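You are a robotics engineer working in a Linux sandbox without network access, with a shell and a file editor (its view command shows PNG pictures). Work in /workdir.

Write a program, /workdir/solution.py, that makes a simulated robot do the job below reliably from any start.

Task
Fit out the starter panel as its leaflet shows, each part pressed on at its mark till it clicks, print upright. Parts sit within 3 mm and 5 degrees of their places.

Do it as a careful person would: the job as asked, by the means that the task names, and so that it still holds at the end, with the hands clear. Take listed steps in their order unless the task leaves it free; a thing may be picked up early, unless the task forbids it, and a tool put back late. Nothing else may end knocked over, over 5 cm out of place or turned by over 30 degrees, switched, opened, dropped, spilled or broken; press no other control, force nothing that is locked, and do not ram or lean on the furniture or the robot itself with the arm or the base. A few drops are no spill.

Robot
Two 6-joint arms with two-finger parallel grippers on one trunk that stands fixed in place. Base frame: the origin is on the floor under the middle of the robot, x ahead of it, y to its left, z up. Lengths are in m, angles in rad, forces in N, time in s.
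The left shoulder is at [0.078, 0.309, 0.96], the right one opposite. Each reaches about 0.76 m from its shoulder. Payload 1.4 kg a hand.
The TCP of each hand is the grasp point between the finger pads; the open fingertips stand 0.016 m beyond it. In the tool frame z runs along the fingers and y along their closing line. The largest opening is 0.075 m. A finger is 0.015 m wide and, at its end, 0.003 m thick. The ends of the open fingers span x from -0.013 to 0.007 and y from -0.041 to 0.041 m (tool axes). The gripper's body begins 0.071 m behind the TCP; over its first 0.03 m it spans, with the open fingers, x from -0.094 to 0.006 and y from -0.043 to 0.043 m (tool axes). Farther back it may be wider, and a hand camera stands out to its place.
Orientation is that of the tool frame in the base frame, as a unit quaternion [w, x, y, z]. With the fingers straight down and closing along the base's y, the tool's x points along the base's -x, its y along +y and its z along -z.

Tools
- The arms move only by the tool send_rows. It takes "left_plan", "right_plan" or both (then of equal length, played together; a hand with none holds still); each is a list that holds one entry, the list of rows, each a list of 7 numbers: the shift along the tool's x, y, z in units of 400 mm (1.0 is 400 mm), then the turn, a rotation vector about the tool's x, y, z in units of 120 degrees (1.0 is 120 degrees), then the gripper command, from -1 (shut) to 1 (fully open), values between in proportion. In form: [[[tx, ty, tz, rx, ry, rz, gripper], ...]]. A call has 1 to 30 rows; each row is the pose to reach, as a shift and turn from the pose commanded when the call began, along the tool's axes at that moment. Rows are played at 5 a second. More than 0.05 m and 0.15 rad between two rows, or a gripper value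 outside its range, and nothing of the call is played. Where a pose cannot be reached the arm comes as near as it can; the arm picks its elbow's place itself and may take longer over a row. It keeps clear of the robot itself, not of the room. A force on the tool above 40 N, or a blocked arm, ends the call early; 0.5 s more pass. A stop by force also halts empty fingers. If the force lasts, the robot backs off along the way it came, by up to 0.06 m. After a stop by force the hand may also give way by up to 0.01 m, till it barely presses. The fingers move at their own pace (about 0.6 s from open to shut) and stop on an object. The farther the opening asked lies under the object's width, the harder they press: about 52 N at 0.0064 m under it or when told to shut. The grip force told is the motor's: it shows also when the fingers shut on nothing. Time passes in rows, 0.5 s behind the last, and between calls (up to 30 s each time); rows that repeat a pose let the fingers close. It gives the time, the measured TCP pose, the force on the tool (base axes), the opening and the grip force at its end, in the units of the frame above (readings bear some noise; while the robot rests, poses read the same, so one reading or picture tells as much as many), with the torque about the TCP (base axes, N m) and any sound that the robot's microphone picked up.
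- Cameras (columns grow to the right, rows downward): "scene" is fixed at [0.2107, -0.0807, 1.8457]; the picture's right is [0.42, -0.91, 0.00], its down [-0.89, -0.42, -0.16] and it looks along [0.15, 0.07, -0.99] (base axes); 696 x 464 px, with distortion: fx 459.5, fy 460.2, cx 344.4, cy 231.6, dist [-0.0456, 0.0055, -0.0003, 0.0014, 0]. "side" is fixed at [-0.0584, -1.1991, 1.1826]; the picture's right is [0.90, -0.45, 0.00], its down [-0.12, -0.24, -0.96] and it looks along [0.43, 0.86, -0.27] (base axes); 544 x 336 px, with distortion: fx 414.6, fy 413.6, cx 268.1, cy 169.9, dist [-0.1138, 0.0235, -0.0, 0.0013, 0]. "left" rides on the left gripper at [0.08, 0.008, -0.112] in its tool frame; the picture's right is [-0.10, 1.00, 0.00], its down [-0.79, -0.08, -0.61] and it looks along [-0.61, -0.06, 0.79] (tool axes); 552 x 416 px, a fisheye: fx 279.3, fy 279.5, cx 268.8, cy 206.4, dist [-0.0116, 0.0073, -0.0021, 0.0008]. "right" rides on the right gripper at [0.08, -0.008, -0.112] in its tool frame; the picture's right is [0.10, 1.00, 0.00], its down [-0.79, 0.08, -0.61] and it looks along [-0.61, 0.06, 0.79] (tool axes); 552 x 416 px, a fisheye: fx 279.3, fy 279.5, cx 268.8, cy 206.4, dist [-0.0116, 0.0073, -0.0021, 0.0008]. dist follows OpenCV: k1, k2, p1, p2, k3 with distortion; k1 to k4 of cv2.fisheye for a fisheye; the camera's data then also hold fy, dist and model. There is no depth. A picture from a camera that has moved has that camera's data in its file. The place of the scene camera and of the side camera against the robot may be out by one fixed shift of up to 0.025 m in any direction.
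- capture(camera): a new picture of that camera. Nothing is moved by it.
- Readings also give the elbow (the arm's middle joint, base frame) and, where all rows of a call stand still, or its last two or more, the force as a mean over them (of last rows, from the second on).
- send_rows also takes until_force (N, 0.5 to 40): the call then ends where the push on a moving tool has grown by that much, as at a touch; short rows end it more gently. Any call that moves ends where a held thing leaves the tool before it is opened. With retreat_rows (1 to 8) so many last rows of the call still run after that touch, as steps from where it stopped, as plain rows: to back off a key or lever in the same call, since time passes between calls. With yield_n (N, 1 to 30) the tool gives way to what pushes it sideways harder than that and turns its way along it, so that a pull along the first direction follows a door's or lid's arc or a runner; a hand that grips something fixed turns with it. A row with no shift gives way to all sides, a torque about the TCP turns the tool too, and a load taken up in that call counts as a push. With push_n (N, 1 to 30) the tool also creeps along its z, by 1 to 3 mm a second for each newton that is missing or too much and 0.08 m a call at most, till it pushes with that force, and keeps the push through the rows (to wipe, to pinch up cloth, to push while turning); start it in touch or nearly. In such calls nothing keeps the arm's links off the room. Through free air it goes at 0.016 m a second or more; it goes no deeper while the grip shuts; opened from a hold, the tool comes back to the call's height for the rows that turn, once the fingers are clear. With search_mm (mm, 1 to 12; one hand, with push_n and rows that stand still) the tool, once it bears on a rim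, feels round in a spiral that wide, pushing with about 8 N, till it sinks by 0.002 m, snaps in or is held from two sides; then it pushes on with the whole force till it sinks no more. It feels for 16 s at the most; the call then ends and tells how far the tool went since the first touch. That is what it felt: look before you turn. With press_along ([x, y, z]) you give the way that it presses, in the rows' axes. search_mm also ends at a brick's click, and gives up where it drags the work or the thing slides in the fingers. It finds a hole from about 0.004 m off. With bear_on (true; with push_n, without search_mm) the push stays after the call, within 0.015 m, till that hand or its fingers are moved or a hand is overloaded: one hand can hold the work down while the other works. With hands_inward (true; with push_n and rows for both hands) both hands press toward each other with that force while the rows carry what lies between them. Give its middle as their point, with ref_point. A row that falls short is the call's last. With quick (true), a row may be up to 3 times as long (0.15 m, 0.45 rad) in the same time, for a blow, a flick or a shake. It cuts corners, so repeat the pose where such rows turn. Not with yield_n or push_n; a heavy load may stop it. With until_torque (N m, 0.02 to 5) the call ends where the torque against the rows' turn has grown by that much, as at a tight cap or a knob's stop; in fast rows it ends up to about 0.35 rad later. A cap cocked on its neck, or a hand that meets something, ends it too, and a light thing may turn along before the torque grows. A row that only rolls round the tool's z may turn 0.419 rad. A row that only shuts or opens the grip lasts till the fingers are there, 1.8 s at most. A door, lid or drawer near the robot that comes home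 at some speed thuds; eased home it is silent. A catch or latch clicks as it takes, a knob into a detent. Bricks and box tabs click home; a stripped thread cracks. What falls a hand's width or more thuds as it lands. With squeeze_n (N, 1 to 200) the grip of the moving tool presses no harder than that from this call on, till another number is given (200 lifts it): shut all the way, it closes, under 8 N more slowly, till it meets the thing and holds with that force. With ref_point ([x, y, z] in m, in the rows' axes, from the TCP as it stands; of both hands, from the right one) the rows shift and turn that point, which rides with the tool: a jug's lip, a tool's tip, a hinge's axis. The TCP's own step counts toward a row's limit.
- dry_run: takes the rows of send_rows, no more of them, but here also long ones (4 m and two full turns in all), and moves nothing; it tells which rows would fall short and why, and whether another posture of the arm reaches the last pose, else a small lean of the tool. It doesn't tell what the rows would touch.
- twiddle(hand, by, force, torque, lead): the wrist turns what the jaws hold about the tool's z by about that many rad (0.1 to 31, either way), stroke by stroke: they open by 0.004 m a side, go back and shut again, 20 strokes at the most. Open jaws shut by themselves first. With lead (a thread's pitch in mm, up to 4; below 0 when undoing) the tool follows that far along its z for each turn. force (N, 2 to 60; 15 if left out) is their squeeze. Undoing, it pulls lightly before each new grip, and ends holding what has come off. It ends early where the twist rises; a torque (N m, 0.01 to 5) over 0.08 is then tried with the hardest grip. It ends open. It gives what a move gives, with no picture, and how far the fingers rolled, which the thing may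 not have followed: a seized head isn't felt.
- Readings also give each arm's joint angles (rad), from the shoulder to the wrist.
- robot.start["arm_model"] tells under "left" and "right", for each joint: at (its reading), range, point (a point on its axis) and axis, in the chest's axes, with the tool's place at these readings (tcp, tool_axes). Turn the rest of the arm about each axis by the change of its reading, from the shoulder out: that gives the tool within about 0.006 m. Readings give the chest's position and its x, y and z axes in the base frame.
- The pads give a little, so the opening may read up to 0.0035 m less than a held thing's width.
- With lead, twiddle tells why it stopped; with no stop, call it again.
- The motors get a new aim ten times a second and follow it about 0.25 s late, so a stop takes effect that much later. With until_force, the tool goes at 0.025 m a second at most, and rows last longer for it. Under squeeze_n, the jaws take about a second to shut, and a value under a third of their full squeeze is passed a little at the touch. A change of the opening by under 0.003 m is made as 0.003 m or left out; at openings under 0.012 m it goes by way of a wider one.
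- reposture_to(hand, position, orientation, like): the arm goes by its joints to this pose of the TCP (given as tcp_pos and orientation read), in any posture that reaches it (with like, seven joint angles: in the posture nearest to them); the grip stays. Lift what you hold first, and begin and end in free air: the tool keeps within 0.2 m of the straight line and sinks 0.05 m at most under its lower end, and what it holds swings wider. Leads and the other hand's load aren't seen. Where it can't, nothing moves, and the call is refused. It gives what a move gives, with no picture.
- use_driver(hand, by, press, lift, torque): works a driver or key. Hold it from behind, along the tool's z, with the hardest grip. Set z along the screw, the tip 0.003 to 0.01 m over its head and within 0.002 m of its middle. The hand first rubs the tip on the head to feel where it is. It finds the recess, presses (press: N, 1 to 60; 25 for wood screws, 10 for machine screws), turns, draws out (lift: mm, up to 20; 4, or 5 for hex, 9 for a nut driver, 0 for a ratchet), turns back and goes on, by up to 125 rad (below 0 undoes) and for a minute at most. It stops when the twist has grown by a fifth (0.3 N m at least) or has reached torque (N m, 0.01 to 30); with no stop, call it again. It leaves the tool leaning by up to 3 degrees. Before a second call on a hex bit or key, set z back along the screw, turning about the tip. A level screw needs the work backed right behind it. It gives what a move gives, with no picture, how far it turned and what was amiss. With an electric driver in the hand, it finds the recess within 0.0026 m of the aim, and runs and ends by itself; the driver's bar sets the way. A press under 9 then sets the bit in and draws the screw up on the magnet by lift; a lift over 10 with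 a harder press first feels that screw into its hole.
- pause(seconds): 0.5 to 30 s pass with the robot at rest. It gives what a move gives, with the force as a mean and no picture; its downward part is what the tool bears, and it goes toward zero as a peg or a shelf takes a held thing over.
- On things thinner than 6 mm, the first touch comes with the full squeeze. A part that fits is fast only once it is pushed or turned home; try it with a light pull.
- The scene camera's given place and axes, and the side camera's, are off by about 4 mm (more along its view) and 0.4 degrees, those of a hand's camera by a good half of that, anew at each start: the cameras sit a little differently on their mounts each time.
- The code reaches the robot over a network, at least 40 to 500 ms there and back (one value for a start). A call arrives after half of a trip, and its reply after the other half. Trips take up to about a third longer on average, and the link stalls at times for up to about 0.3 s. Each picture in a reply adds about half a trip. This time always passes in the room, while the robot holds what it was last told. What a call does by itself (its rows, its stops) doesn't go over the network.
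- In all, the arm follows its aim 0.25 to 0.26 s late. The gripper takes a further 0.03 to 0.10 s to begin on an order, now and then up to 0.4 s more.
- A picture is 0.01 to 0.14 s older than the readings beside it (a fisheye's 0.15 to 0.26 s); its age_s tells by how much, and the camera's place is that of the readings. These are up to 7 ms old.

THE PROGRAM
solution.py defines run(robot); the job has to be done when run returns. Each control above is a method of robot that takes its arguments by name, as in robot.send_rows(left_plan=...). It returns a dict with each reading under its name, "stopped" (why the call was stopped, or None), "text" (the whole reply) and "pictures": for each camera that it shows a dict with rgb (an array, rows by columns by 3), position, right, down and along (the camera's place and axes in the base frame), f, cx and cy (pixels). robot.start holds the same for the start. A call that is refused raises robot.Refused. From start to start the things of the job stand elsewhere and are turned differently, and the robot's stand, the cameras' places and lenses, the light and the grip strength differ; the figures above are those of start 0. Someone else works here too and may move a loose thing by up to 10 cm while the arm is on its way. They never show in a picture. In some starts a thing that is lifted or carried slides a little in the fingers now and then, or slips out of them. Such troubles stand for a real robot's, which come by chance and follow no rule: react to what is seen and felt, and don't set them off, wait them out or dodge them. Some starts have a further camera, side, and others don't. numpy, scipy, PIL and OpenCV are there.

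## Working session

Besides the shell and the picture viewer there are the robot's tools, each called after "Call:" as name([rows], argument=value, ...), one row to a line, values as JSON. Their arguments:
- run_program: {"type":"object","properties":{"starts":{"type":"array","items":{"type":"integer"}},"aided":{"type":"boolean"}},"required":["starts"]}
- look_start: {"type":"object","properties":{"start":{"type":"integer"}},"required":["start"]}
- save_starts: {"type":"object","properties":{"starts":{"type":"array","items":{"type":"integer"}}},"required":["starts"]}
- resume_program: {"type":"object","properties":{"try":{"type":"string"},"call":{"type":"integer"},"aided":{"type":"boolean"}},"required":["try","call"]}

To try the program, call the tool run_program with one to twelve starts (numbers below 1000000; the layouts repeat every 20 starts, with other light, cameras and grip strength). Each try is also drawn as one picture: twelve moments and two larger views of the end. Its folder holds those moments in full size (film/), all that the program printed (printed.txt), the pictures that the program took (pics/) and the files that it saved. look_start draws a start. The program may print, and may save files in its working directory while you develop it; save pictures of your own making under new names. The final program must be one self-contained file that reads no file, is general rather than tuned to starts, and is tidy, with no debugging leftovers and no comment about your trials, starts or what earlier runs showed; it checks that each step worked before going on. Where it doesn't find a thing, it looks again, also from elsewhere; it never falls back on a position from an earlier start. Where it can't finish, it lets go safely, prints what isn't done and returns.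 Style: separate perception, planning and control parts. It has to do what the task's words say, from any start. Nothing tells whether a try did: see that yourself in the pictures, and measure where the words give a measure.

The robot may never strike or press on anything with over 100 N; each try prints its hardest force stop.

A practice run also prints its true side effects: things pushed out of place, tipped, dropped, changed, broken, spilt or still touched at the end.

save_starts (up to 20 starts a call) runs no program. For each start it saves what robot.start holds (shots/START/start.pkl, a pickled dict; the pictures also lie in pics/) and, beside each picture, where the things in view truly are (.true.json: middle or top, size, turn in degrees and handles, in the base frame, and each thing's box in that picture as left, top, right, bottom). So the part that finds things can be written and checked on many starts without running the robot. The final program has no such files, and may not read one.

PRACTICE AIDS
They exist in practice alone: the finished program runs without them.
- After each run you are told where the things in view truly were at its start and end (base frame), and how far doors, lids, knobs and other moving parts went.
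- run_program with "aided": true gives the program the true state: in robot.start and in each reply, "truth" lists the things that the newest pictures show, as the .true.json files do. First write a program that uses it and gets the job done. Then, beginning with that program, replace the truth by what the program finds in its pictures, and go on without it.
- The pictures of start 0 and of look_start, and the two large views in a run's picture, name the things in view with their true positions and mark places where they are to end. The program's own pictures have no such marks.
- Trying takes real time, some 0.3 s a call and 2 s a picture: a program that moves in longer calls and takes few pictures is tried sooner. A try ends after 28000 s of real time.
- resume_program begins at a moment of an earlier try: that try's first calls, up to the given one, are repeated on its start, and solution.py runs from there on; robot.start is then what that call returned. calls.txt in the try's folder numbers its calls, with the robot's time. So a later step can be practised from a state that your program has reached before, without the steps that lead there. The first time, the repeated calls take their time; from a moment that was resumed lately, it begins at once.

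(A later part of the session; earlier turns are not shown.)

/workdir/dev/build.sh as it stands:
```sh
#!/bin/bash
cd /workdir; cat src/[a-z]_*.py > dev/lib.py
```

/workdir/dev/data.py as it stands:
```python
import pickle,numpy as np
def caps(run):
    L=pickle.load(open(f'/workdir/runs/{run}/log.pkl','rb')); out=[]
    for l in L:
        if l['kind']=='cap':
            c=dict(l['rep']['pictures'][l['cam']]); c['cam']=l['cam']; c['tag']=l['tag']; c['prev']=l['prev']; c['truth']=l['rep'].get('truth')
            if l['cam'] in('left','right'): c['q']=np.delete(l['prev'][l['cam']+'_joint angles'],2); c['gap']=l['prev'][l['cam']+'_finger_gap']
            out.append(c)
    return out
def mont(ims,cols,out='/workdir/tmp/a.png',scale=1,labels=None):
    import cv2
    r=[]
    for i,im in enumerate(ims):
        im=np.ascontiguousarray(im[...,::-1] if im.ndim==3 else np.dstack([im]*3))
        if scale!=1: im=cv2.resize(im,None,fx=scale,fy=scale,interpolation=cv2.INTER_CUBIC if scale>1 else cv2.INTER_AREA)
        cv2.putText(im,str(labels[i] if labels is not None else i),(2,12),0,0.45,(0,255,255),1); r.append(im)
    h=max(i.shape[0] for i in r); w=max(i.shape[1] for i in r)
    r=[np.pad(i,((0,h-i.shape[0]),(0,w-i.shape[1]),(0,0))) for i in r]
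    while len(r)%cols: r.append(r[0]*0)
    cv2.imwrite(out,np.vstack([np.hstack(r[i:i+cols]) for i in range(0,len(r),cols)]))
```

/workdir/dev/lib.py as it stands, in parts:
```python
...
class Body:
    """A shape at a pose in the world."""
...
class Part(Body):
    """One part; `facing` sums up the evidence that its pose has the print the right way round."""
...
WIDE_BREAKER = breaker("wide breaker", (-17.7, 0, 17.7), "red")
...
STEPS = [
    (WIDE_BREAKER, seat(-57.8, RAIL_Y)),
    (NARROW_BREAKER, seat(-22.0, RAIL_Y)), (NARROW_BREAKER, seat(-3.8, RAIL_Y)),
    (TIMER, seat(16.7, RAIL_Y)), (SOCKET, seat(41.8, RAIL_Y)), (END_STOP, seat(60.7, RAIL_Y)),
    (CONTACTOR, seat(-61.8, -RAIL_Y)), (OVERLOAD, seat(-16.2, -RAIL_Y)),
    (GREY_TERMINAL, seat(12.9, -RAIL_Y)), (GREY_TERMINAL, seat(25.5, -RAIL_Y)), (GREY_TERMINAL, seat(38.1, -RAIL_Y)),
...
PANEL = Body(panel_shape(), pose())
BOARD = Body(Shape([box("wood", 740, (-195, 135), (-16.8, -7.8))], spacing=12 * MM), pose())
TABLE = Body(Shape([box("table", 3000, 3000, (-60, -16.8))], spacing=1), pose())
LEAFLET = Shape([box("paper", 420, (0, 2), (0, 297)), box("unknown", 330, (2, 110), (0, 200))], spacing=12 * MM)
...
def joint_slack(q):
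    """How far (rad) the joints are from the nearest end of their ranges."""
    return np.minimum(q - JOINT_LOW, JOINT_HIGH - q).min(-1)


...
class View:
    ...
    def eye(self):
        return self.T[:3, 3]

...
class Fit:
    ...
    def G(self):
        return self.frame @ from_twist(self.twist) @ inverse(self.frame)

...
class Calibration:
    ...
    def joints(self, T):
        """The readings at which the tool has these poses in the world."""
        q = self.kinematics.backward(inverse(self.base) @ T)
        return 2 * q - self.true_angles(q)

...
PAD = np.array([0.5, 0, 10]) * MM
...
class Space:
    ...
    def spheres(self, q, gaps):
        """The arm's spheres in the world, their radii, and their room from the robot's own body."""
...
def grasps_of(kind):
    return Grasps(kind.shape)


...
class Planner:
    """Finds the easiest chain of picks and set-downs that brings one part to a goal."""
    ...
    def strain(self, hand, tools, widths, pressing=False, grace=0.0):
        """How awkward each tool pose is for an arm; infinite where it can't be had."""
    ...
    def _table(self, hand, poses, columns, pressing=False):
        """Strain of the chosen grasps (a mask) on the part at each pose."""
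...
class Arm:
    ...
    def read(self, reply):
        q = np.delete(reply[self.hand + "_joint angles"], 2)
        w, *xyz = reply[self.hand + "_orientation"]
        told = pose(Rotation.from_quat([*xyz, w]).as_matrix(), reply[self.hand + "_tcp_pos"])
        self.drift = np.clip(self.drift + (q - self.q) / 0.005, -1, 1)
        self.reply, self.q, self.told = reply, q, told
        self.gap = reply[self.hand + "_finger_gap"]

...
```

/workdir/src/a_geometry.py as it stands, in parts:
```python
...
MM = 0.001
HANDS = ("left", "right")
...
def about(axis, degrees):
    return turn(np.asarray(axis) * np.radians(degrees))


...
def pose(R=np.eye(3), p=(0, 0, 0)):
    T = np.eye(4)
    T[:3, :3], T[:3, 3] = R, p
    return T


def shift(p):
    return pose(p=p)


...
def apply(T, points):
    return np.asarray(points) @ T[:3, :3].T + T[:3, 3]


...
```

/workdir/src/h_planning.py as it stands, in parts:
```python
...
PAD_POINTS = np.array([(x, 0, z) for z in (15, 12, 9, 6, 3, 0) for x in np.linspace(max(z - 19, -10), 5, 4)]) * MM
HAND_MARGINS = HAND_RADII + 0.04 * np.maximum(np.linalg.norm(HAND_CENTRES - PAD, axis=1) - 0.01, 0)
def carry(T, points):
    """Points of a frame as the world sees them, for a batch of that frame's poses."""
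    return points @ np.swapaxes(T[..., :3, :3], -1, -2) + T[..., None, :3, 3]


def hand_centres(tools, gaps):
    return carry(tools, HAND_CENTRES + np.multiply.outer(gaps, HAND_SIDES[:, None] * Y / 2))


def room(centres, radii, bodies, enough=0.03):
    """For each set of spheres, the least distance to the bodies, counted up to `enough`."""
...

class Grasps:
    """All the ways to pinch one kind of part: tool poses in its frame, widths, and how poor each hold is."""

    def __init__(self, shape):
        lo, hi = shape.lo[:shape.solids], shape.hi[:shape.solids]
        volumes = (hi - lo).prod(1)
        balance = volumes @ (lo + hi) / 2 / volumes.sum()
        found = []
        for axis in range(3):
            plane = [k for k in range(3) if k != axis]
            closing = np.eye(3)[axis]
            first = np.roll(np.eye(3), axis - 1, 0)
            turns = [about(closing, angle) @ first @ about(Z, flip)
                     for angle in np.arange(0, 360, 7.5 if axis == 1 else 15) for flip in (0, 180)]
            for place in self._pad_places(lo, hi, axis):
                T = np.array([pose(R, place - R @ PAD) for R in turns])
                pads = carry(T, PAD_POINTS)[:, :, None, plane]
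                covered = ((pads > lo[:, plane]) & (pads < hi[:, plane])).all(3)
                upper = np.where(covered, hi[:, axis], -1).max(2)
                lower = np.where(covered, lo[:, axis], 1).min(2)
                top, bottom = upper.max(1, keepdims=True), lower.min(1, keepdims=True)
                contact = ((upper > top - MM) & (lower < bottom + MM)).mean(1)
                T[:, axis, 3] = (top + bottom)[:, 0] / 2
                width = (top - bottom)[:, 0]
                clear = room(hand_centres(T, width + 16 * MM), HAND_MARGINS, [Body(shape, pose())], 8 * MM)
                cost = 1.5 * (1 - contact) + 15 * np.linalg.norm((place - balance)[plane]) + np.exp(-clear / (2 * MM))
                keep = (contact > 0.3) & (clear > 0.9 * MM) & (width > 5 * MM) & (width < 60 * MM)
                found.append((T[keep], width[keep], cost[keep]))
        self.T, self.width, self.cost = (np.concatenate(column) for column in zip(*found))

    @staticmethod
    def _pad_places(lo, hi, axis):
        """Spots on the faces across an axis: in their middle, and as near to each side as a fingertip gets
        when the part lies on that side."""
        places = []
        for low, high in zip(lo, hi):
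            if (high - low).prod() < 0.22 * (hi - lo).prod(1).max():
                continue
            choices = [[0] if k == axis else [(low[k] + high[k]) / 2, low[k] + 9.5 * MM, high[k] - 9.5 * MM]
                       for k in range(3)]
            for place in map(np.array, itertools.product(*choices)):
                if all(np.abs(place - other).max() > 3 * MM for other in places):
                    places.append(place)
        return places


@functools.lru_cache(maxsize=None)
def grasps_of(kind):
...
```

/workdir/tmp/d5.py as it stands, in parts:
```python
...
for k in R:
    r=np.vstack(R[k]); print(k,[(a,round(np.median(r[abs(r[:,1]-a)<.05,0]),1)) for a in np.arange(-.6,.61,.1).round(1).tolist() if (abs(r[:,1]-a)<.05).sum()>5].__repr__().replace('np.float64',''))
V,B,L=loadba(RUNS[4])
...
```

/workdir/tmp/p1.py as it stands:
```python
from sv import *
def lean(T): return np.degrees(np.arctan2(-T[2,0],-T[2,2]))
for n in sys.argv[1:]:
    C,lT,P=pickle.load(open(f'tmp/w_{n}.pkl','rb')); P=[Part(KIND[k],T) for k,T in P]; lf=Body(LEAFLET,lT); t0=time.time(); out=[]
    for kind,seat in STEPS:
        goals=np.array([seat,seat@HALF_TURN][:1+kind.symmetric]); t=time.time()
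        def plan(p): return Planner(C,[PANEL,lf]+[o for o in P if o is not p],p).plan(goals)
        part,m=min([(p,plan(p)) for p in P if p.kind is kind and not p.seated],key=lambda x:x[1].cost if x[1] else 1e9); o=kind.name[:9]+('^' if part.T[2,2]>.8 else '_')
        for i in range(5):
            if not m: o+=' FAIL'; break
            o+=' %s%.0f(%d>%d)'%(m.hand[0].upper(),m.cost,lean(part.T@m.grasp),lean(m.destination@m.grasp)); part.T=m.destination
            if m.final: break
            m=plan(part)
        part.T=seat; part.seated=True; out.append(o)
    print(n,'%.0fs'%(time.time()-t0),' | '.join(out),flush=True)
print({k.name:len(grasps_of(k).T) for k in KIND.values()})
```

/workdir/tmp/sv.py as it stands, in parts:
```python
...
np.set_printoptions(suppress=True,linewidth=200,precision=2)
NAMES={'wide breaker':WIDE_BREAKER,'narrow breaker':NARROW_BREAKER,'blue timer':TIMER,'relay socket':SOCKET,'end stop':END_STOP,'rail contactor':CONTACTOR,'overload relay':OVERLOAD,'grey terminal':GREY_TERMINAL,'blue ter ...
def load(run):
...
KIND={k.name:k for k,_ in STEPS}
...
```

```bash
cd /workdir && cat > tmp/p2.py <<'E'
from sv import *
C,lT,P=pickle.load(open('tmp/w_20.pkl','rb')); P=[Part(KIND[k],T) for k,T in P]; lf=Body(LEAFLET,lT)
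p=[p for p in P if p.kind is WIDE_BREAKER][0]; print(p.T)
for name,obs in(('all',[PANEL,lf]+[o for o in P if o is not p]),('noleaf',[PANEL]+[o for o in P if o is not p]),('noparts',[PANEL,lf]),('none',[])):
    pl=Planner(C,obs,p); G=pl.grasps; a=np.ones(len(G.T),bool)
    for h in HANDS:
        s=pl._table(h,p.T[None],a)[0]; e=pl._table(h,STEPS[0][1][None],a,True)[0]; print(name,h,np.isfinite(s).sum(),s.min(),np.isfinite(e).sum(),e.min())
from collections import Counter
print(Counter((int(abs(T[:3,1]).argmax()),tuple((apply(T,PAD)*1000).round().astype(int).tolist()),int(w*1000)) for T,w in zip(G.T,G.width)))
import json
print([ (i,[round(x,3) for x in np.array([t for t in json.load(open(f'shots/{i}/pics/000_side.true.json'))['things'] if t['name']=='narrow breaker'][-1]['centre'][:2])+(.055,-.325)]) for i in range(20)].__repr__().replace('np.float64',''))
E
python tmp/p2.py
```

```text
[[-0.01  1.    0.07 -0.2 ]
 [ 0.18 -0.06  0.98  0.12]
 [ 0.98  0.02 -0.18  0.02]
 [ 0.    0.    0.    1.  ]]
all left 0 inf 38 0.9462708
all right 0 inf 26 1.5395522
noleaf left 0 inf 38 0.9462708
noleaf right 0 inf 26 1.5395522
noparts left 0 inf 38 0.9462708
noparts right 0 inf 26 1.5395522
none left 0 inf 52 0.8185387
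none right 0 inf 43 1.0637312
Counter({(0, (0, 0, 26), 52): 48, (0, (0, 0, 16), 52): 48, (0, (0, 0, 36), 52): 48, (0, (0, 0, 57), 52): 44, (0, (0, -13, 57), 52): 43, (0, (0, 13, 57), 52): 43, (1, (-17, 0, 57), 44): 43, (1, (17, 0, 57), 44): 43, (1, (0, 0, 57), 44): 40, (0, (0, 30, 26), 52): 38, (0, (0, 30, 36), 52): 38, (0, (0, -30, 26), 52): 37, (0, (0, -30, 36), 52): 37, (0, (0, -30, 16), 52): 35, (0, (0, 30, 16), 52): 34, (2, (0, -30, 23), 46): 12, (2, (-17, -30, 23), 46): 12, (2, (17, -30, 23), 46): 12, (2, (0, 30, 23), 46): 10, (2, (-17, 30, 23), 46): 10, (2, (17, 30, 23), 46): 10, (0, (0, -31, 26), 52): 3, (0, (0, -31, 16), 52): 3, (0, (0, -31, 36), 52): 3, (0, (0, 31, 26), 52): 2, (0, (0, 31, 16), 52): 2, (0, (0, 31, 36), 52): 2, (2, (0, 31, 23), 46): 2, (2, (-17, 31, 23), 46): 2, (2, (17, 31, 23), 46): 2})
[(0, [(0.493), (-0.05)]), (1, [(0.393), (-0.05)]), (2, [(0.393), (-0.05)]), (3, [(0.393), (0.1)]), (4, [(0.393), (0.0)]), (5, [(0.443), (0.05)]), (6, [(0.443), (0.05)]), (7, [(0.393), (0.1)]), (8, [(0.393), (0.0)]), (9, [(0.393), (0.0)]), (10, [(0.443), (-0.05)]), (11, [(0.393), (0.0)]), (12, [(0.393), (0.0)]), (13, [(0.443), (-0.05)]), (14, [(0.393), (0.05)]), (15, [(0.493), (0.0)]), (16, [(0.493), (0.0)]), (17, [(0.393), (0.05)]), (18, [(0.443), (-0.05)]), (19, [(0.393), (-0.05)])]
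```

```bash
cd /workdir && python - <<'E'
s=open('src/h_planning.py').read()
a=s.index("class Grasps:"); b=s.index("@functools.lru_cache")
s=s[:a]+'''class Grasps:
    """All the ways to pinch one kind of part: tool poses in its frame, widths, and how poor each hold is."""

    def __init__(self, shape):
        self.shape = shape
        self.lo, self.hi = shape.lo[:shape.solids], shape.hi[:shape.solids]
        volumes = (self.hi - self.lo).prod(1)
        self.balance = volumes @ (self.lo + self.hi) / 2 / volumes.sum()
        found = []
        for axis in range(3):
            first = np.roll(np.eye(3), axis - 1, 0)
            turns = np.array([about(np.eye(3)[axis], angle) @ first @ about(Z, flip)
                              for angle in np.arange(0, 360, 7.5 if axis == 1 else 15) for flip in (0, 180)])
            tried = []
            for index in np.flatnonzero(volumes > 0.22 * volumes.max()):
                unserved = turns
                for inset in (9.5 * MM, 4.5 * MM):
                    served = np.zeros(len(unserved), bool)
                    for place in self._pad_places(index, axis, inset):
                        if len(unserved) and all(np.abs(place - other).max() > 3 * MM for other in tried):
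                            tried.append(place)
                            T, width, cost = self._pinch(axis, place, unserved)
                            keep = np.isfinite(cost)
                            served |= keep
                            found.append((T[keep], width[keep], cost[keep]))
                    unserved = unserved[~served]
        self.T, self.width, self.cost = (np.concatenate(column) for column in zip(*found))

    def _pad_places(self, index, axis, inset):
        """Spots on a box's faces across an axis: in their middle, and as near to each side as a fingertip gets
        when the part lies on that side."""
        low, high = self.lo[index], self.hi[index]
        return map(np.array, itertools.product(*(
            [0] if k == axis else [(low[k] + high[k]) / 2, low[k] + inset, high[k] - inset] for k in range(3))))

    def _pinch(self, axis, place, turns):
        plane = [k for k in range(3) if k != axis]
        T = np.array([pose(R, place - R @ PAD) for R in turns])
        pads = carry(T, PAD_POINTS)[:, :, None, plane]
        covered = ((pads > self.lo[:, plane]) & (pads < self.hi[:, plane])).all(3)
        upper = np.where(covered, self.hi[:, axis], -1).max(2)
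        lower = np.where(covered, self.lo[:, axis], 1).min(2)
        top, bottom = upper.max(1, keepdims=True), lower.min(1, keepdims=True)
        contact = ((upper > top - MM) & (lower < bottom + MM)).mean(1)
        T[:, axis, 3] = (top + bottom)[:, 0] / 2
        width = (top - bottom)[:, 0]
        clear = room(hand_centres(T, width + 16 * MM), HAND_MARGINS, [Body(self.shape, pose())], 8 * MM)
        cost = 1.5 * (1 - contact) + 15 * np.linalg.norm((place - self.balance)[plane]) + np.exp(-clear / (2 * MM))
        return T, width, np.where((contact > 0.3) & (clear > 0.9 * MM) & (width > 5 * MM) & (width < 60 * MM), cost, np.inf)


'''+s[b:]
open('src/h_planning.py','w').write(s)
E
bash dev/build.sh; sed -i '$d' tmp/p1.py; sed -i 's/kind.name\[:9\]/kind.name[:2]+kind.name[-1]/' tmp/p1.py; python tmp/p1.py 20 22 25 30 34 & python tmp/p1.py 23 27 32 37; wait
```

```text
23 27s wir_ L7(50>-30) | nar^ L4(0>0) | nar^ L4(-7>-7) | tir_ L8(-31>59) L3(0>0) | ret^ L3(0>0) | enp_ R10(45>-45) R5(22>22) | cor^ L3(0>0) | ovy^ R3(14>15) | grl^ L4(0>0) | grl_ R9(46>-45) R4(22>22) | grl_ FAIL | bll_ R11(1>0) R6(-37>52) | grl_ FAIL | enp_ R11(-19>-14) R7(-37>52) | cok^ R3(15>22) | ory_ L7(46>-45) L3(7>7) | dur^ L5(0>0)
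20 44s wir_ FAIL | nar^ L7(44>45) | nar^ L7(52>52) | tir^ L7(52>52) | ret^ L7(16>14) R4(-7>-7) | enp^ R5(-7>-7) | cor^ L3(0>0) | ovy^ R4(14>15) | grl_ R10(53>-37) | grl_ R10(1>0) R7(52>-37) | grl_ R10(-1>0) R6(52>-37) | bll_ R10(0>0) R6(52>-37) | grl_ R10(0>0) R6(52>-37) | enp_ R11(13>0) R7(-37>52) | cok^ R3(7>7) | ory_ R9(22>22) R6(-37>52) | dur^ R5(22>22)
27 25s wir_ L8(57>-30) L3(0>0) | nar^ L4(0>0) | nar^ L4(0>0) | tir_ L11(-1>0) L8(45>-44) L3(0>0) | ret^ L3(0>0) | enp_ R14(2>0) L9(45>-45) L4(7>7) | cor^ L3(0>0) | ovy_ R7(44>-44) L3(7>7) | grl_ L12(29>30) L8(52>-37) | grl_ L12(-24>-22) L7(-37>52) L3(0>0) | grl_ FAIL | bll_ R6(-25>52) | grl_ L8(42>-45) L3(0>0) | enp_ FAIL | cok^ R3(22>22) | ory_ R6(-33>60) | dur^ L5(0>0)
22 8s wir_ R11(38>44) R6(-30>59) | nar^ L4(22>22) | nar^ L4(22>22) | tir^ L4(22>22) | ret^ R7(30>29) | enp_ R14(-9>-7) R10(-37>52) R5(15>15) | cor^ L3(0>0) | ovy^ R3(15>15) | grl^ R6(0>0) L4(0>0) | grl^ R4(22>22) | grl^ R3(14>15) | bll^ R3(7>7) | grl_ R7(49>-37) | enp_ FAIL | cok^ R3(0>0) | ory_ R6(-31>60) | dur^ L5(7>7)
32 27s wir_ L7(43>-37) L3(14>14) | nar^ L4(14>15) | nar^ L4(14>15) | tir^ L4(22>22) | ret^ L6(21>22) | enp_ R12(42>-45) R6(7>7) | cor^ L3(0>0) | ovy_ R7(-22>67) | grl^ R7(44>44) | grl^ R4(22>22) | grl_ R12(0>0) L8(45>-45) L3(0>0) | bll^ R3(7>7) | grl^ R3(7>7) | enp_ R11(-18>-22) R7(-37>52) | cok^ R3(7>7) | ory_ R8(45>-45) R4(37>37) | dur^ L5(7>7)
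25 44s wir_ L12(22>29) L8(52>-37) L3(14>14) | nar^ L4(14>15) | nar^ L4(14>15) | tir_ L8(28>-52) L4(22>22) | ret^ L7(22>22) | enp^ R5(22>22) | cor^ L3(0>0) | ovy_ R10(22>22) R6(-30>59) | grl_ L12(0>0) L9(52>-37) L4(0>0) | grl_ R11(0>0) L8(45>-45) L3(0>0) | grl_ R11(5>7) L8(45>-45) L3(0>0) | bll_ R9(39>-45) R3(7>7) | grl_ R9(46>-45) R3(7>7) | enp_ R8(45>-45) R3(0>0) | cok^ R3(18>22) | ory_ R8(47>-45) R4(37>37) | dur^ L5(0>0)
37 23s wir_ L12(8>15) L8(52>-37) L3(0>0) | nar^ L4(0>0) | nar^ L4(0>0) | tir_ L11(5>0) L8(52>-37) L3(7>7) | ret^ L4(8>7) | enp_ R10(-36>52) R5(15>15) | cor^ L3(0>0) | ovy^ R3(14>15) | grl^ R6(44>45) | grl^ L4(11>15) | grl_ FAIL | bll_ R11(-14>-15) R7(-37>52) | grl_ R11(-15>-15) R6(-37>52) | enp_ FAIL | cok^ R3(15>15) | ory_ R9(-1>0) R5(-37>52) | dur^ L5(0>0)
30 49s wir_ L14(37>45) R10(-22>67) R4(30>30) | nar^ L5(29>29) | nar^ L5(37>37) | tir_ L10(10>15) R6(52>-37) | ret_ L9(-36>52) R4(-7>-7) | enp_ R14(-6>0) R10(45>-45) R5(15>15) | cor^ L3(0>0) | ovy^ R3(14>15) | grl^ R6(44>44) | grl^ R4(22>22) | grl_ R10(0>0) R6(52>-37) | bll_ R5(46>-29) | grl_ L10(0>0) R6(45>-45) | enp_ R11(-5>-7) R7(45>-45) | cok^ R3(15>15) | ory_ R5(49>-45) | dur^ L5(14>15)
34 36s wir_ L13(8>15) R9(45>-44) R4(30>30) | nar^ L4(0>0) | nar^ L4(0>0) | tir^ L3(7>7) | ret^ L4(7>7) | enp_ R11(-37>52) R5(7>7) | cor^ L3(0>0) | ovy^ R3(14>15) | grl_ R12(2>0) R8(-37>52) | grl_ R10(44>-45) R5(22>22) | grl_ R11(-22>-22) R6(-37>52) | bll^ R3(6>7) | grl^ R3(6>7) | enp_ R11(-12>-14) R7(-37>52) | cok^ R3(15>15) | ory_ R9(39>-52) R4(37>37) | dur^ L5(0>0)
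```

```bash
cd /workdir && cat > tmp/p2.py <<'E'
from sv import *
for n in ('20','22','23','27','37'):
    C,lT,P=pickle.load(open(f'tmp/w_{n}.pkl','rb')); P=[Part(KIND[k],T) for k,T in P]; lf=Body(LEAFLET,lT); S=[Part(k,T) for k,T in STEPS[:8]]
    for p in P:
        o=[]; G=grasps_of(p.kind); a=np.ones(len(G.T),bool); rest=[PANEL,lf]+[o for o in P if o is not p]
        for name,obs in(('late',rest+S),('now',rest),('none',[])):
            pl=Planner(C,obs,p); o.append(min(pl._table(h,p.T[None],a).min() for h in HANDS))
        if o[0]>3.5:
            for obs in (rest+S,rest):
                pl=Planner(C,obs,p); o.append(min(pl.strain(h,p.T@G.T@shift(PAD)@pose(about(ax,s))@shift(-PAD),G.width+.006).min() for h in HANDS for ax in(X,Z) for s in(-18,18)))
            pl=Planner(C,[],p); best=[]
            for h in HANDS:
                T=p.T@G.T; q=C[h].joints(T); ce,ra,own=pl.spaces[h].spheres(q,G.width+.014); ok=room(ce,ra,[BOARD,TABLE])>0; sl=joint_slack(q)
                best+=[own[ok&(sl>.09)].max(initial=-1)*1000,sl[ok&(own>.01)].max(initial=-9)]
            print(n,p.kind.name,p.middle*1000,np.array(o),'own,slack',np.array(best))
E
python tmp/p2.py; grep beam runs/008_start4/out.txt | cut -c1-60 | head -42 | paste - - -
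```

```text
20 wide breaker [-197.31  155.17   15.15] [inf inf inf 0.7 0.7] own,slack [   42.       0.18 -1000.      -0.27]
22 end stop [ 107.74 -171.59   -2.79] [ inf  inf 2.31  inf  inf] own,slack [-4.87 -0.27 12.36  0.72]
23 grey terminal [  94.64 -150.01   -1.58] [ inf 1.23 0.76  inf  inf] own,slack [29.59  0.9  42.    0.91]
23 green terminal [   5.92 -168.04   -2.38] [ inf 1.73 1.14  inf  inf] own,slack [11.69  0.22 34.17  0.63]
27 grey terminal [ -33.81 -157.9    -1.52] [ inf 2.49 0.71  inf  inf] own,slack [42.    0.68 20.02  0.57]
27 end stop [  39.9  -174.47   -3.23] [ inf  inf 3.07  inf  inf] own,slack [10.7   0.71 -3.82 -9.  ]
37 grey terminal [ -49.26 -165.39   -2.39] [ inf 1.57 0.9  1.33 1.05] own,slack [24.71  0.53 42.    0.64]
beam 23 [12.   8.2] 19 [  84.    0. -117.]	beam 18 [7.5 3.4] 100 [ -5.4  11.4 -53. ]	beam 15 [12.3  8.5] 88 [-78.1  11.4 -53. ]
beam none -5 19	beam 14 [21.  18.4] 88 [-78.1  11.4 -53. ]	beam 27 [-8.3 -8.2] 19 [  84.    0. -117.]
beam 22 [11.4  7.4] 88 [-78.1  11.4 -53. ]	beam 20 [15.5 11.8] 100 [ -5.4  11.4 -53. ]	beam none -15 16
beam 29 [-31.6 -32.1] 19 [  84.    0. -117.]	beam none -5 19	beam none -32 18
beam 16 [9.7 5.6] 88 [-78.1  11.4 -53. ]	beam none -14 19	beam none -13 19
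beam 20 [ -9.8 -13.9] 19 [  84.    0. -117.]	beam none -15 19	beam 20 [-14.7 -18.8] 19 [  84.    0. -117.]
beam 24 [5.1 1.1] 18 [ -44.    0. -166.]	beam 19 [9.7 5.6] 88 [-78.1  11.4 -53. ]	beam 18 [11.7  8.2] 18 [ -44.    0. -166.]
beam 17 [13.5 10. ] 18 [ -44.    0. -166.]	beam 21 [ -6.9 -11. ] 88 [-78.1  11.4 -53. ]	beam 28 [ 1.6 -2.6] 76 [-57.2   9.1 -38. ]
beam none -30 19	beam 26 [-3.9 -8. ] 19 [  84.    0. -117.]	beam 20 [ -8.6 -12.7] 19 [  84.    0. -117.]
beam 24 [-2.6 -6.8] 19 [  84.    0. -117.]	beam none -29 19	beam 23 [-0.4 -4.5] 88 [-78.1  11.4 -53. ]
beam none -26 19	beam none -15 19	beam 23 [11.   7.1] 94 [-41.7  11.4 -53. ]
beam none -7 19	beam 18 [16.8 12.8] 3 [-83.  33. -74.]	beam none -21 19
beam 20 [-0.7 -4.8] 19 [  84.    0. -117.]	beam 22 [-3.8 -7.9] 19 [  84.    0. -117.]	beam 27 [-5.  -9.3] 19 [  84.    0. -117.]
beam 25 [-12.  -16.1] 19 [  84.    0. -117.]		
```

```bash
cd /workdir && ls src dev tmp | head -120 && wc -l src/* && cat dev/build.sh dev/mk.sh
```

```text
dev:
base0.py
build.sh
data.py
e1.py
e2.py
e3.py
lib.py
mk.sh
mont.py
show.py
x0.py
x1.py
x2.py
x3.py
x4.py

src:
a_geometry.py
b_shapes.py
c_kit.py
d_robot.py
e_vision.py
f_calibration.py
g_finding.py
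h_planning.py
i_regrasp.py
k_arm.py

tmp:
a.png
b.png
ba_009_start20.pkl
ba_009_start21.pkl
ba_009_start22.pkl
ba_009_start23.pkl
ba_009_start25.pkl
ba_009_start27.pkl
ba_009_start30.pkl
ba_009_start32.pkl
ba_009_start34.pkl
ba_009_start37.pkl
beam.py
cal.py
cov.py
d1.py
d2.py
d3.py
d4.py
d5.py
d6.py
d7.py
d8.py
d9.py
dims.pkl
dims.py
dims2.py
dims3.pkl
dims3.py
fin.py
fin2.py
gt.pkl
kin.py
m0.png
m1.png
m2.png
m3.png
p0.py
p1.py
p2.py
pan.pkl
pan.py
pan3.pkl
pan3.py
pan4.pkl
pan4.py
r1.py
ramp.py
stiff.py
sv.py
t_panel.py
top.txt
truth.py
v1.py
v2.py
v3.py
w_20.pkl
w_21.pkl
w_22.pkl
w_23.pkl
w_25.pkl
w_27.pkl
w_30.pkl
w_32.pkl
w_34.pkl
w_37.pkl
   63 src/a_geometry.py
  132 src/b_shapes.py
  128 src/c_kit.py
  126 src/d_robot.py
  221 src/e_vision.py
  144 src/f_calibration.py
  253 src/g_finding.py
  175 src/h_planning.py
  128 src/i_regrasp.py
   94 src/k_arm.py
 1464 total
#!/bin/bash
cd /workdir; cat src/[a-z]_*.py > dev/lib.py
#!/bin/bash
cd /workdir; bash dev/build.sh; (echo "import os; os.environ['OPENBLAS_NUM_THREADS']='1'"; cat dev/lib.py; for f in "$@"; do cat dev/$f.py; done) > solution.py; python -m py_compile solution.py
```

```bash
cd /workdir && cat src/a_geometry.py src/b_shapes.py src/c_kit.py
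```

```text
import collections
import functools
import itertools

import cv2
import numpy as np
from scipy.spatial.transform import Rotation

MM = 0.001
HANDS = ("left", "right")
X, Y, Z = np.eye(3)


# =============================================================================
# Geometry.  Poses are 4 x 4 matrices; a twist is (shift, rotation vector).
# =============================================================================

def turn(vector):
    return cv2.Rodrigues(np.asarray(vector, float))[0]


def about(axis, degrees):
    return turn(np.asarray(axis) * np.radians(degrees))


def rotvec(R):
    return Rotation.from_matrix(R).as_rotvec()


def pose(R=np.eye(3), p=(0, 0, 0)):
    T = np.eye(4)
    T[:3, :3], T[:3, 3] = R, p
    return T


def shift(p):
    return pose(p=p)


def inverse(T):
    return pose(T[:3, :3].T, -T[:3, :3].T @ T[:3, 3])


def apply(T, points):
    return np.asarray(points) @ T[:3, :3].T + T[:3, 3]


def from_twist(twist):
    return pose(turn(twist[3:]), twist[:3])


def to_twist(T):
    return np.r_[T[:3, 3], rotvec(T[:3, :3])]


def apart(A, B):
    """Distance (m) and angle (degrees) between two poses."""
    twist = to_twist(inverse(A) @ B)
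    return np.linalg.norm(twist[:3]), np.degrees(np.linalg.norm(twist[3:]))


def unit(v):
    return v / (np.linalg.norm(v, axis=-1, keepdims=True) + 1e-12)


# =============================================================================
# Models.  Things are unions of coloured boxes, given in millimetres.
# =============================================================================

PAINTS = {
    "wood": (162, 119, 72), "table": (122, 116, 97), "steel": (185, 172, 153), "duct": (135, 127, 113),
    "white": (200, 182, 152), "light": (180, 164, 139), "grey": (150, 138, 120), "slate": (85, 77, 65),
    "black": (58, 52, 44), "ink": (40, 36, 31), "navy": (55, 80, 105), "blue": (58, 78, 120),
    "green": (72, 126, 65), "orange": (184, 92, 25), "red": (150, 55, 40), "yellow": (195, 165, 59),
    "slot": (12, 11, 10), "paper": (215, 196, 168), "unknown": (110, 105, 100),
}
PAINT = {name: index for index, name in enumerate(PAINTS)}
PAINT_RGB = np.array(list(PAINTS.values()), float)
CORNER_SIGNS = np.array(list(itertools.product((0, 1), repeat=3)))


def box(paint, x, y, z):
    """A box from three spans; a single number is a width centred on zero."""
    spans = [(-s / 2, s / 2) if np.isscalar(s) else sorted(s) for s in (x, y, z)]
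    return PAINT[paint], np.array(spans, float).T * MM


def around(middle, width):
    return middle - width / 2, middle + width / 2


class Shape:
    """Solid boxes, flush patches of other paint on them, and thin printed lines."""

    def __init__(self, solids, patches=(), lines=(), spacing=3 * MM):
        boxes = list(solids) + list(patches)
        self.solids = len(solids)
        self.paint = np.array([b[0] for b in boxes])
        proud = 2e-7 * np.arange(len(boxes))[:, None]
        self.lo = np.array([b[1][0] for b in boxes]) - proud
        self.hi = np.array([b[1][1] for b in boxes]) + proud
        self.low, self.high = self.lo.min(0), self.hi.max(0)
        self.middle, self.size = (self.low + self.high) / 2, self.high - self.low
        self.radius = np.linalg.norm(self.size) / 2
        self.corners = np.vstack([np.where(CORNER_SIGNS, hi, lo)
                                  for lo, hi in zip(self.lo[:self.solids], self.hi[:self.solids])])
        self._sample_edges(lines, spacing)

    def paint_at(self, points):
        """The paint at each point, -1 in the air."""
        found = np.full(len(points), -1)
        for paint, lo, hi in zip(self.paint, self.lo, self.hi):
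            found[((points > lo) & (points < hi)).all(1)] = paint
        return found

    def _sample_edges(self, lines, spacing):
        points, axes = [], []
        for (lo, hi), axis in itertools.product(zip(self.lo, self.hi), range(3)):
            count = int(round((hi[axis] - lo[axis]) / spacing))
            for signs in CORNER_SIGNS[CORNER_SIGNS[:, axis] == 0]:
                along = np.tile(np.where(signs, hi, lo), (count, 1))
                along[:, axis] += (np.arange(count) + 0.5) / max(count, 1) * (hi[axis] - lo[axis])
                points.append(along)
                axes += [axis] * count
        points, axes = np.vstack(points), np.array(axes)
        u, v = (0.1 * MM * np.eye(3)[(axes + k) % 3] for k in (1, 2))
        a, b, c, d = (self.paint_at(points + offset) for offset in (u + v, u - v, -u - v, v - u))
        exposed = np.min([a, b, c, d], 0) < 0
        seam = ((a == b) & (c == d)) | ((a == d) & (b == c))
        keep = np.flatnonzero(exposed & ~seam & (np.max([a, b, c, d], 0) != PAINT["unknown"]))
        keep = keep[np.sort(np.unique((points[keep] / (0.3 * MM)).round(), axis=0, return_index=True)[1])]
        points, tangents = [points[keep]], [np.eye(3)[axes[keep]]]
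        for start, end in np.reshape(lines, (-1, 2, 3)) * MM:
            count = int(round(np.linalg.norm(end - start) / spacing))
            points.append(start + (np.arange(count)[:, None] + 0.5) / count * (end - start))
            tangents.append(np.tile(unit(end - start), (count, 1)))
        self.edge_points, self.edge_tangents = np.vstack(points), np.vstack(tangents)
        self.edge_printed = np.arange(len(self.edge_points)) >= len(keep)

    def cast(self, origin, rays, solids_only=False):
        """First hit of each ray: its distance in ray lengths (inf for none) and the box."""
        count = self.solids if solids_only else len(self.lo)
        origin = np.broadcast_to(origin, rays.shape).astype(np.float32)
        slope = (1 / np.where(rays == 0, 1e-12, rays)).astype(np.float32)
        lo, hi = self.lo[:count].astype(np.float32), self.hi[:count].astype(np.float32)
        enter, leave = np.float32(0), np.float32(np.inf)
        for k in range(3):
            a = (lo[:, k, None] - origin[:, k]) * slope[:, k]
            b = (hi[:, k, None] - origin[:, k]) * slope[:, k]
            enter, leave = np.maximum(enter, np.minimum(a, b)), np.minimum(leave, np.maximum(a, b))
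        enter[enter >= leave] = np.inf
        return enter.min(0), enter.argmin(0)

    def distance(self, points):
        """Signed distance of points (any leading dimensions) from the solid."""
        nearest = np.inf
        x, y, z = np.moveaxis(points, -1, 0)
        for lo, hi in zip(self.lo[:self.solids], self.hi[:self.solids]):
            a, b, c = (np.abs(v - (p + q) / 2) - (q - p) / 2 for v, p, q in zip((x, y, z), lo, hi))
            outside = np.sqrt(np.maximum(a, 0) ** 2 + np.maximum(b, 0) ** 2 + np.maximum(c, 0) ** 2)
            nearest = np.minimum(nearest, outside + np.minimum(np.maximum(np.maximum(a, b), c), 0))
        return nearest


class Body:
    """A shape at a pose in the world."""

    def __init__(self, shape, T):
        self.shape, self.T = shape, T

    @property
    def middle(self):
        return apply(self.T, self.shape.middle)

    @property
    def corners(self):
        return apply(self.T, self.shape.corners)

    def distance(self, points):
        return self.shape.distance(apply(inverse(self.T), points))


def cast(bodies, origin, rays, solids_only=False):
    """First hit of unit rays from one origin: distance, paint and index of the body (-1 for none)."""
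    depth = np.full(len(rays), np.inf)
    paint, owner = np.full((2, len(rays)), -1)
    for index, body in enumerate(bodies):
        to_middle = body.middle - origin
        near = np.flatnonzero(to_middle @ to_middle - (rays @ to_middle) ** 2 < body.shape.radius ** 2)
        if len(near):
            hit, which = body.shape.cast(apply(inverse(body.T), origin), rays[near] @ body.T[:3, :3], solids_only)
            first = hit < depth[near]
            near = near[first]
            depth[near], paint[near], owner[near] = hit[first], body.shape.paint[which[first]], index
    return depth, paint, owner


# =============================================================================
# The kit.  The world frame is the panel's: the origin in the middle of the plate's
# face, x to the right along the rails, y towards the leaflet, z up.  A part's frame
# is the same when it sits upright, with the origin under its middle.
# =============================================================================

RAIL_Y, RAIL_SEAT = 72, 0.4
BOARD_Z, TABLE_Z = -7.8 * MM, -16.8 * MM
SIDES = (-1, 1)


class Kind:
    """A kind of part; a symmetric one has no print and is the same when turned half round about its z."""

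    def __init__(self, name, solids, patches=(), words=()):
        self.name, self.shape, self.symmetric = name, Shape(solids, patches), not words
        self.printed = Shape(solids, list(patches) + list(words))


class Part(Body):
    """One part; `facing` sums up the evidence that its pose has the print the right way round."""

    def __init__(self, kind, T):
        super().__init__(kind.shape, T)
        self.kind, self.facing, self.seated = kind, 0.0, False


def rail_body(paint, width, length, height):
    """A housing on two feet that straddle the rail."""
    return [box(paint, width, length, (6.5, height))] + [
        box(paint, width, (side * 18, side * length / 2), (0, 6.5)) for side in SIDES]


def wire_holes(places, length, height, size):
    return [box("ink", around(x, size), (side * length / 2, side * (length / 2 - 1)), around(height, size))
            for x in places for side in SIDES]


def breaker(name, poles, toggle):
    width = 17.65 * len(poles)
    return Kind(name,
                rail_body("white", width, 80, 46) + [
                    box("white", width, 44.6, (46, 67.2)), box(toggle, width - 5.3, (-14.6, -7.1), (67.2, 73.7))],
                wire_holes(poles, 80, 34.5, 7.5) + [box("black", around(x, 9.5), (-16.5, 1), (66, 67.2)) for x in poles],
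                [box("grey", 13, (12.5, 16), (66, 67.2))])


def terminal(paint, label):
    return Kind(paint + " terminal", rail_body(paint, 11.9, 50, 36) + [box(paint, 11.9, 17.8, (36, 42.3))],
                [box(label, 10, 12.6, (41, 42.3))])


WIDE_BREAKER = breaker("wide breaker", (-17.7, 0, 17.7), "red")
NARROW_BREAKER = breaker("narrow breaker", (0,), "black")
TIMER = Kind("timer",
             rail_body("navy", 21.8, 80, 46) + [
                 box("navy", 21.8, 44.6, (46, 67.2)), box("white", 13, around(7.5, 13), (67.2, 70.5))],
             wire_holes((-5, 5), 80, 36, 6), [box("grey", 17, (-14.5, -10), (66, 67.2))])
CONTACTOR = Kind("contactor",
                 rail_body("black", 44.8, 76, 29.9) + [
                     box("light", 44.8, 76, (29.9, 53.9)), box("light", 44.8, 45.9, (53.9, 74)),
                     box("blue", 24, 17.5, (74, 78.8))],
                 wire_holes((-16.6, -5.5, 5.5, 16.6), 76, 43, 6),
                 [box("slate", around(x, 7), (16, 20.3), (73, 74)) for x in (-15.4, -5.1, 5.1, 15.4)]
                 + [box("slate", x, (-18.8, -14.3), (73, 74)) for x in ((-16, 4), (6, 9), (11.3, 15.8))])
OVERLOAD = Kind("overload relay",
                rail_body("slate", 44.8, 72, 47.7) + [
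                    box("light", 44.8, 42, (47.7, 70)), box("blue", around(-11, 12), around(3, 12), (70, 72.8)),
                    box("red", around(6.7, 7), around(7.6, 7), (70, 72.8)),
                    box("blue", around(15.4, 7), around(7.6, 7), (70, 72.8))],
                words=[box("slate", 33, (-14.5, -10.5), (69, 70))])
SOCKET = Kind("relay socket", rail_body("black", 26.9, 58, 19.8) + [box("black", 26.9, 32, (19.8, 29.9))],
              [box("slot", around(side * 6.5, 2.6), 21, (29, 29.9)) for side in SIDES])
CONTACT_BLOCK = Kind("contact block", [box("black", 43.9, 46, (0, 23.8)), box("black", 43.9, 19.8, (23.8, 32.3))],
                     [box("white", 35, 12.7, (31, 32.3))])
RELAY = Kind("orange relay", [box("orange", 20.7, 27, (9.9, 41)), box("black", 20.7, 27, (6.2, 9.9))] + [
    box("unknown", around(side * 6.2, 1), 20, (0, 6.2)) for side in SIDES])
GREY_TERMINAL, BLUE_TERMINAL = terminal("grey", "white"), terminal("blue", "white")
GREEN_TERMINAL = terminal("green", "yellow")
END_STOP = Kind("end stop", rail_body("black", 9.5, 48, 32.4))
COVER = Kind("duct cover", [box("duct", 190, 29.2, (8.4, 10))] + [
    box("duct", 190, (side * 13.1, side * 14.6), (0, 8.4)) for side in SIDES])


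def seat(x, y, z=RAIL_SEAT):
    return shift(np.array([x, y, z]) * MM)


# The leaflet's parts in its order, each with its place on the panel.
STEPS = [
    (WIDE_BREAKER, seat(-57.8, RAIL_Y)),
    (NARROW_BREAKER, seat(-22.0, RAIL_Y)), (NARROW_BREAKER, seat(-3.8, RAIL_Y)),
    (TIMER, seat(16.7, RAIL_Y)), (SOCKET, seat(41.8, RAIL_Y)), (END_STOP, seat(60.7, RAIL_Y)),
    (CONTACTOR, seat(-61.8, -RAIL_Y)), (OVERLOAD, seat(-16.2, -RAIL_Y)),
    (GREY_TERMINAL, seat(12.9, -RAIL_Y)), (GREY_TERMINAL, seat(25.5, -RAIL_Y)), (GREY_TERMINAL, seat(38.1, -RAIL_Y)),
    (BLUE_TERMINAL, seat(50.7, -RAIL_Y)), (GREEN_TERMINAL, seat(63.3, -RAIL_Y)), (END_STOP, seat(74.6, -RAIL_Y)),
    (CONTACT_BLOCK, seat(-61.8, -RAIL_Y, RAIL_SEAT + 74)), (RELAY, seat(41.8, RAIL_Y, RAIL_SEAT + 23.8)),
    (COVER, seat(0, 0, 21.6)),
]

MARKS = {1: (-84.1, -31.1, -13.0, 5.3, 28.0, 55.6, 65.6), -1: (-84.0, -38.9, 6.7, 19.4, 31.9, 44.5, 57.2, 69.6, 79.7)}


def panel_shape():
    """The plate with its printed marks, two rails with their fixed stops, and the toothed duct."""
    solids = [box("steel", 219, 251.2, (-3, 0)), box("slate", 190, 24.6, (0, 1.5))]
    patches, lines = [], []
    for side in SIDES:
        y, marks = side * RAIL_Y, MARKS[side]
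        solids += [box("steel", 200, around(y, 26.4), (0, 0.9)), box("black", (-94.4, -84.8), around(y, 47.5), (1, 33.2)),
                   box("slate", 190, (side * 11, side * 12.3), (0, 6.5)),
                   box("unknown", 190, (side * 11, side * 12.3), (6.5, 30))]
        patches += [box("ink", around(-62.1 + 25 * k, 13.7), around(y, 5), (0.5, 0.9)) for k in range(6)]
        for edge in SIDES:
            solids += [box("steel", 200, (y + edge * 12.4, y + edge * 13.2), (0, 6.3)),
                       box("steel", 200, (y + edge * 12.4, y + edge * 17.3), (6.3, 7.3))]
            lines += [((marks[0], y + edge * 41.7, 0), (marks[-1], y + edge * 41.7, 0))]
            lines += [((x, y + edge * 20, 0), (x, y + edge * 40, 0)) for x in marks]
    return Shape(solids, patches, lines, spacing=5 * MM)


PANEL = Body(panel_shape(), pose())
BOARD = Body(Shape([box("wood", 740, (-195, 135), (-16.8, -7.8))], spacing=12 * MM), pose())
TABLE = Body(Shape([box("table", 3000, 3000, (-60, -16.8))], spacing=1), pose())
LEAFLET = Shape([box("paper", 420, (0, 2), (0, 297)), box("unknown", 330, (2, 110), (0, 200))], spacing=12 * MM)
HALF_TURN = pose(about(Z, 180))
```

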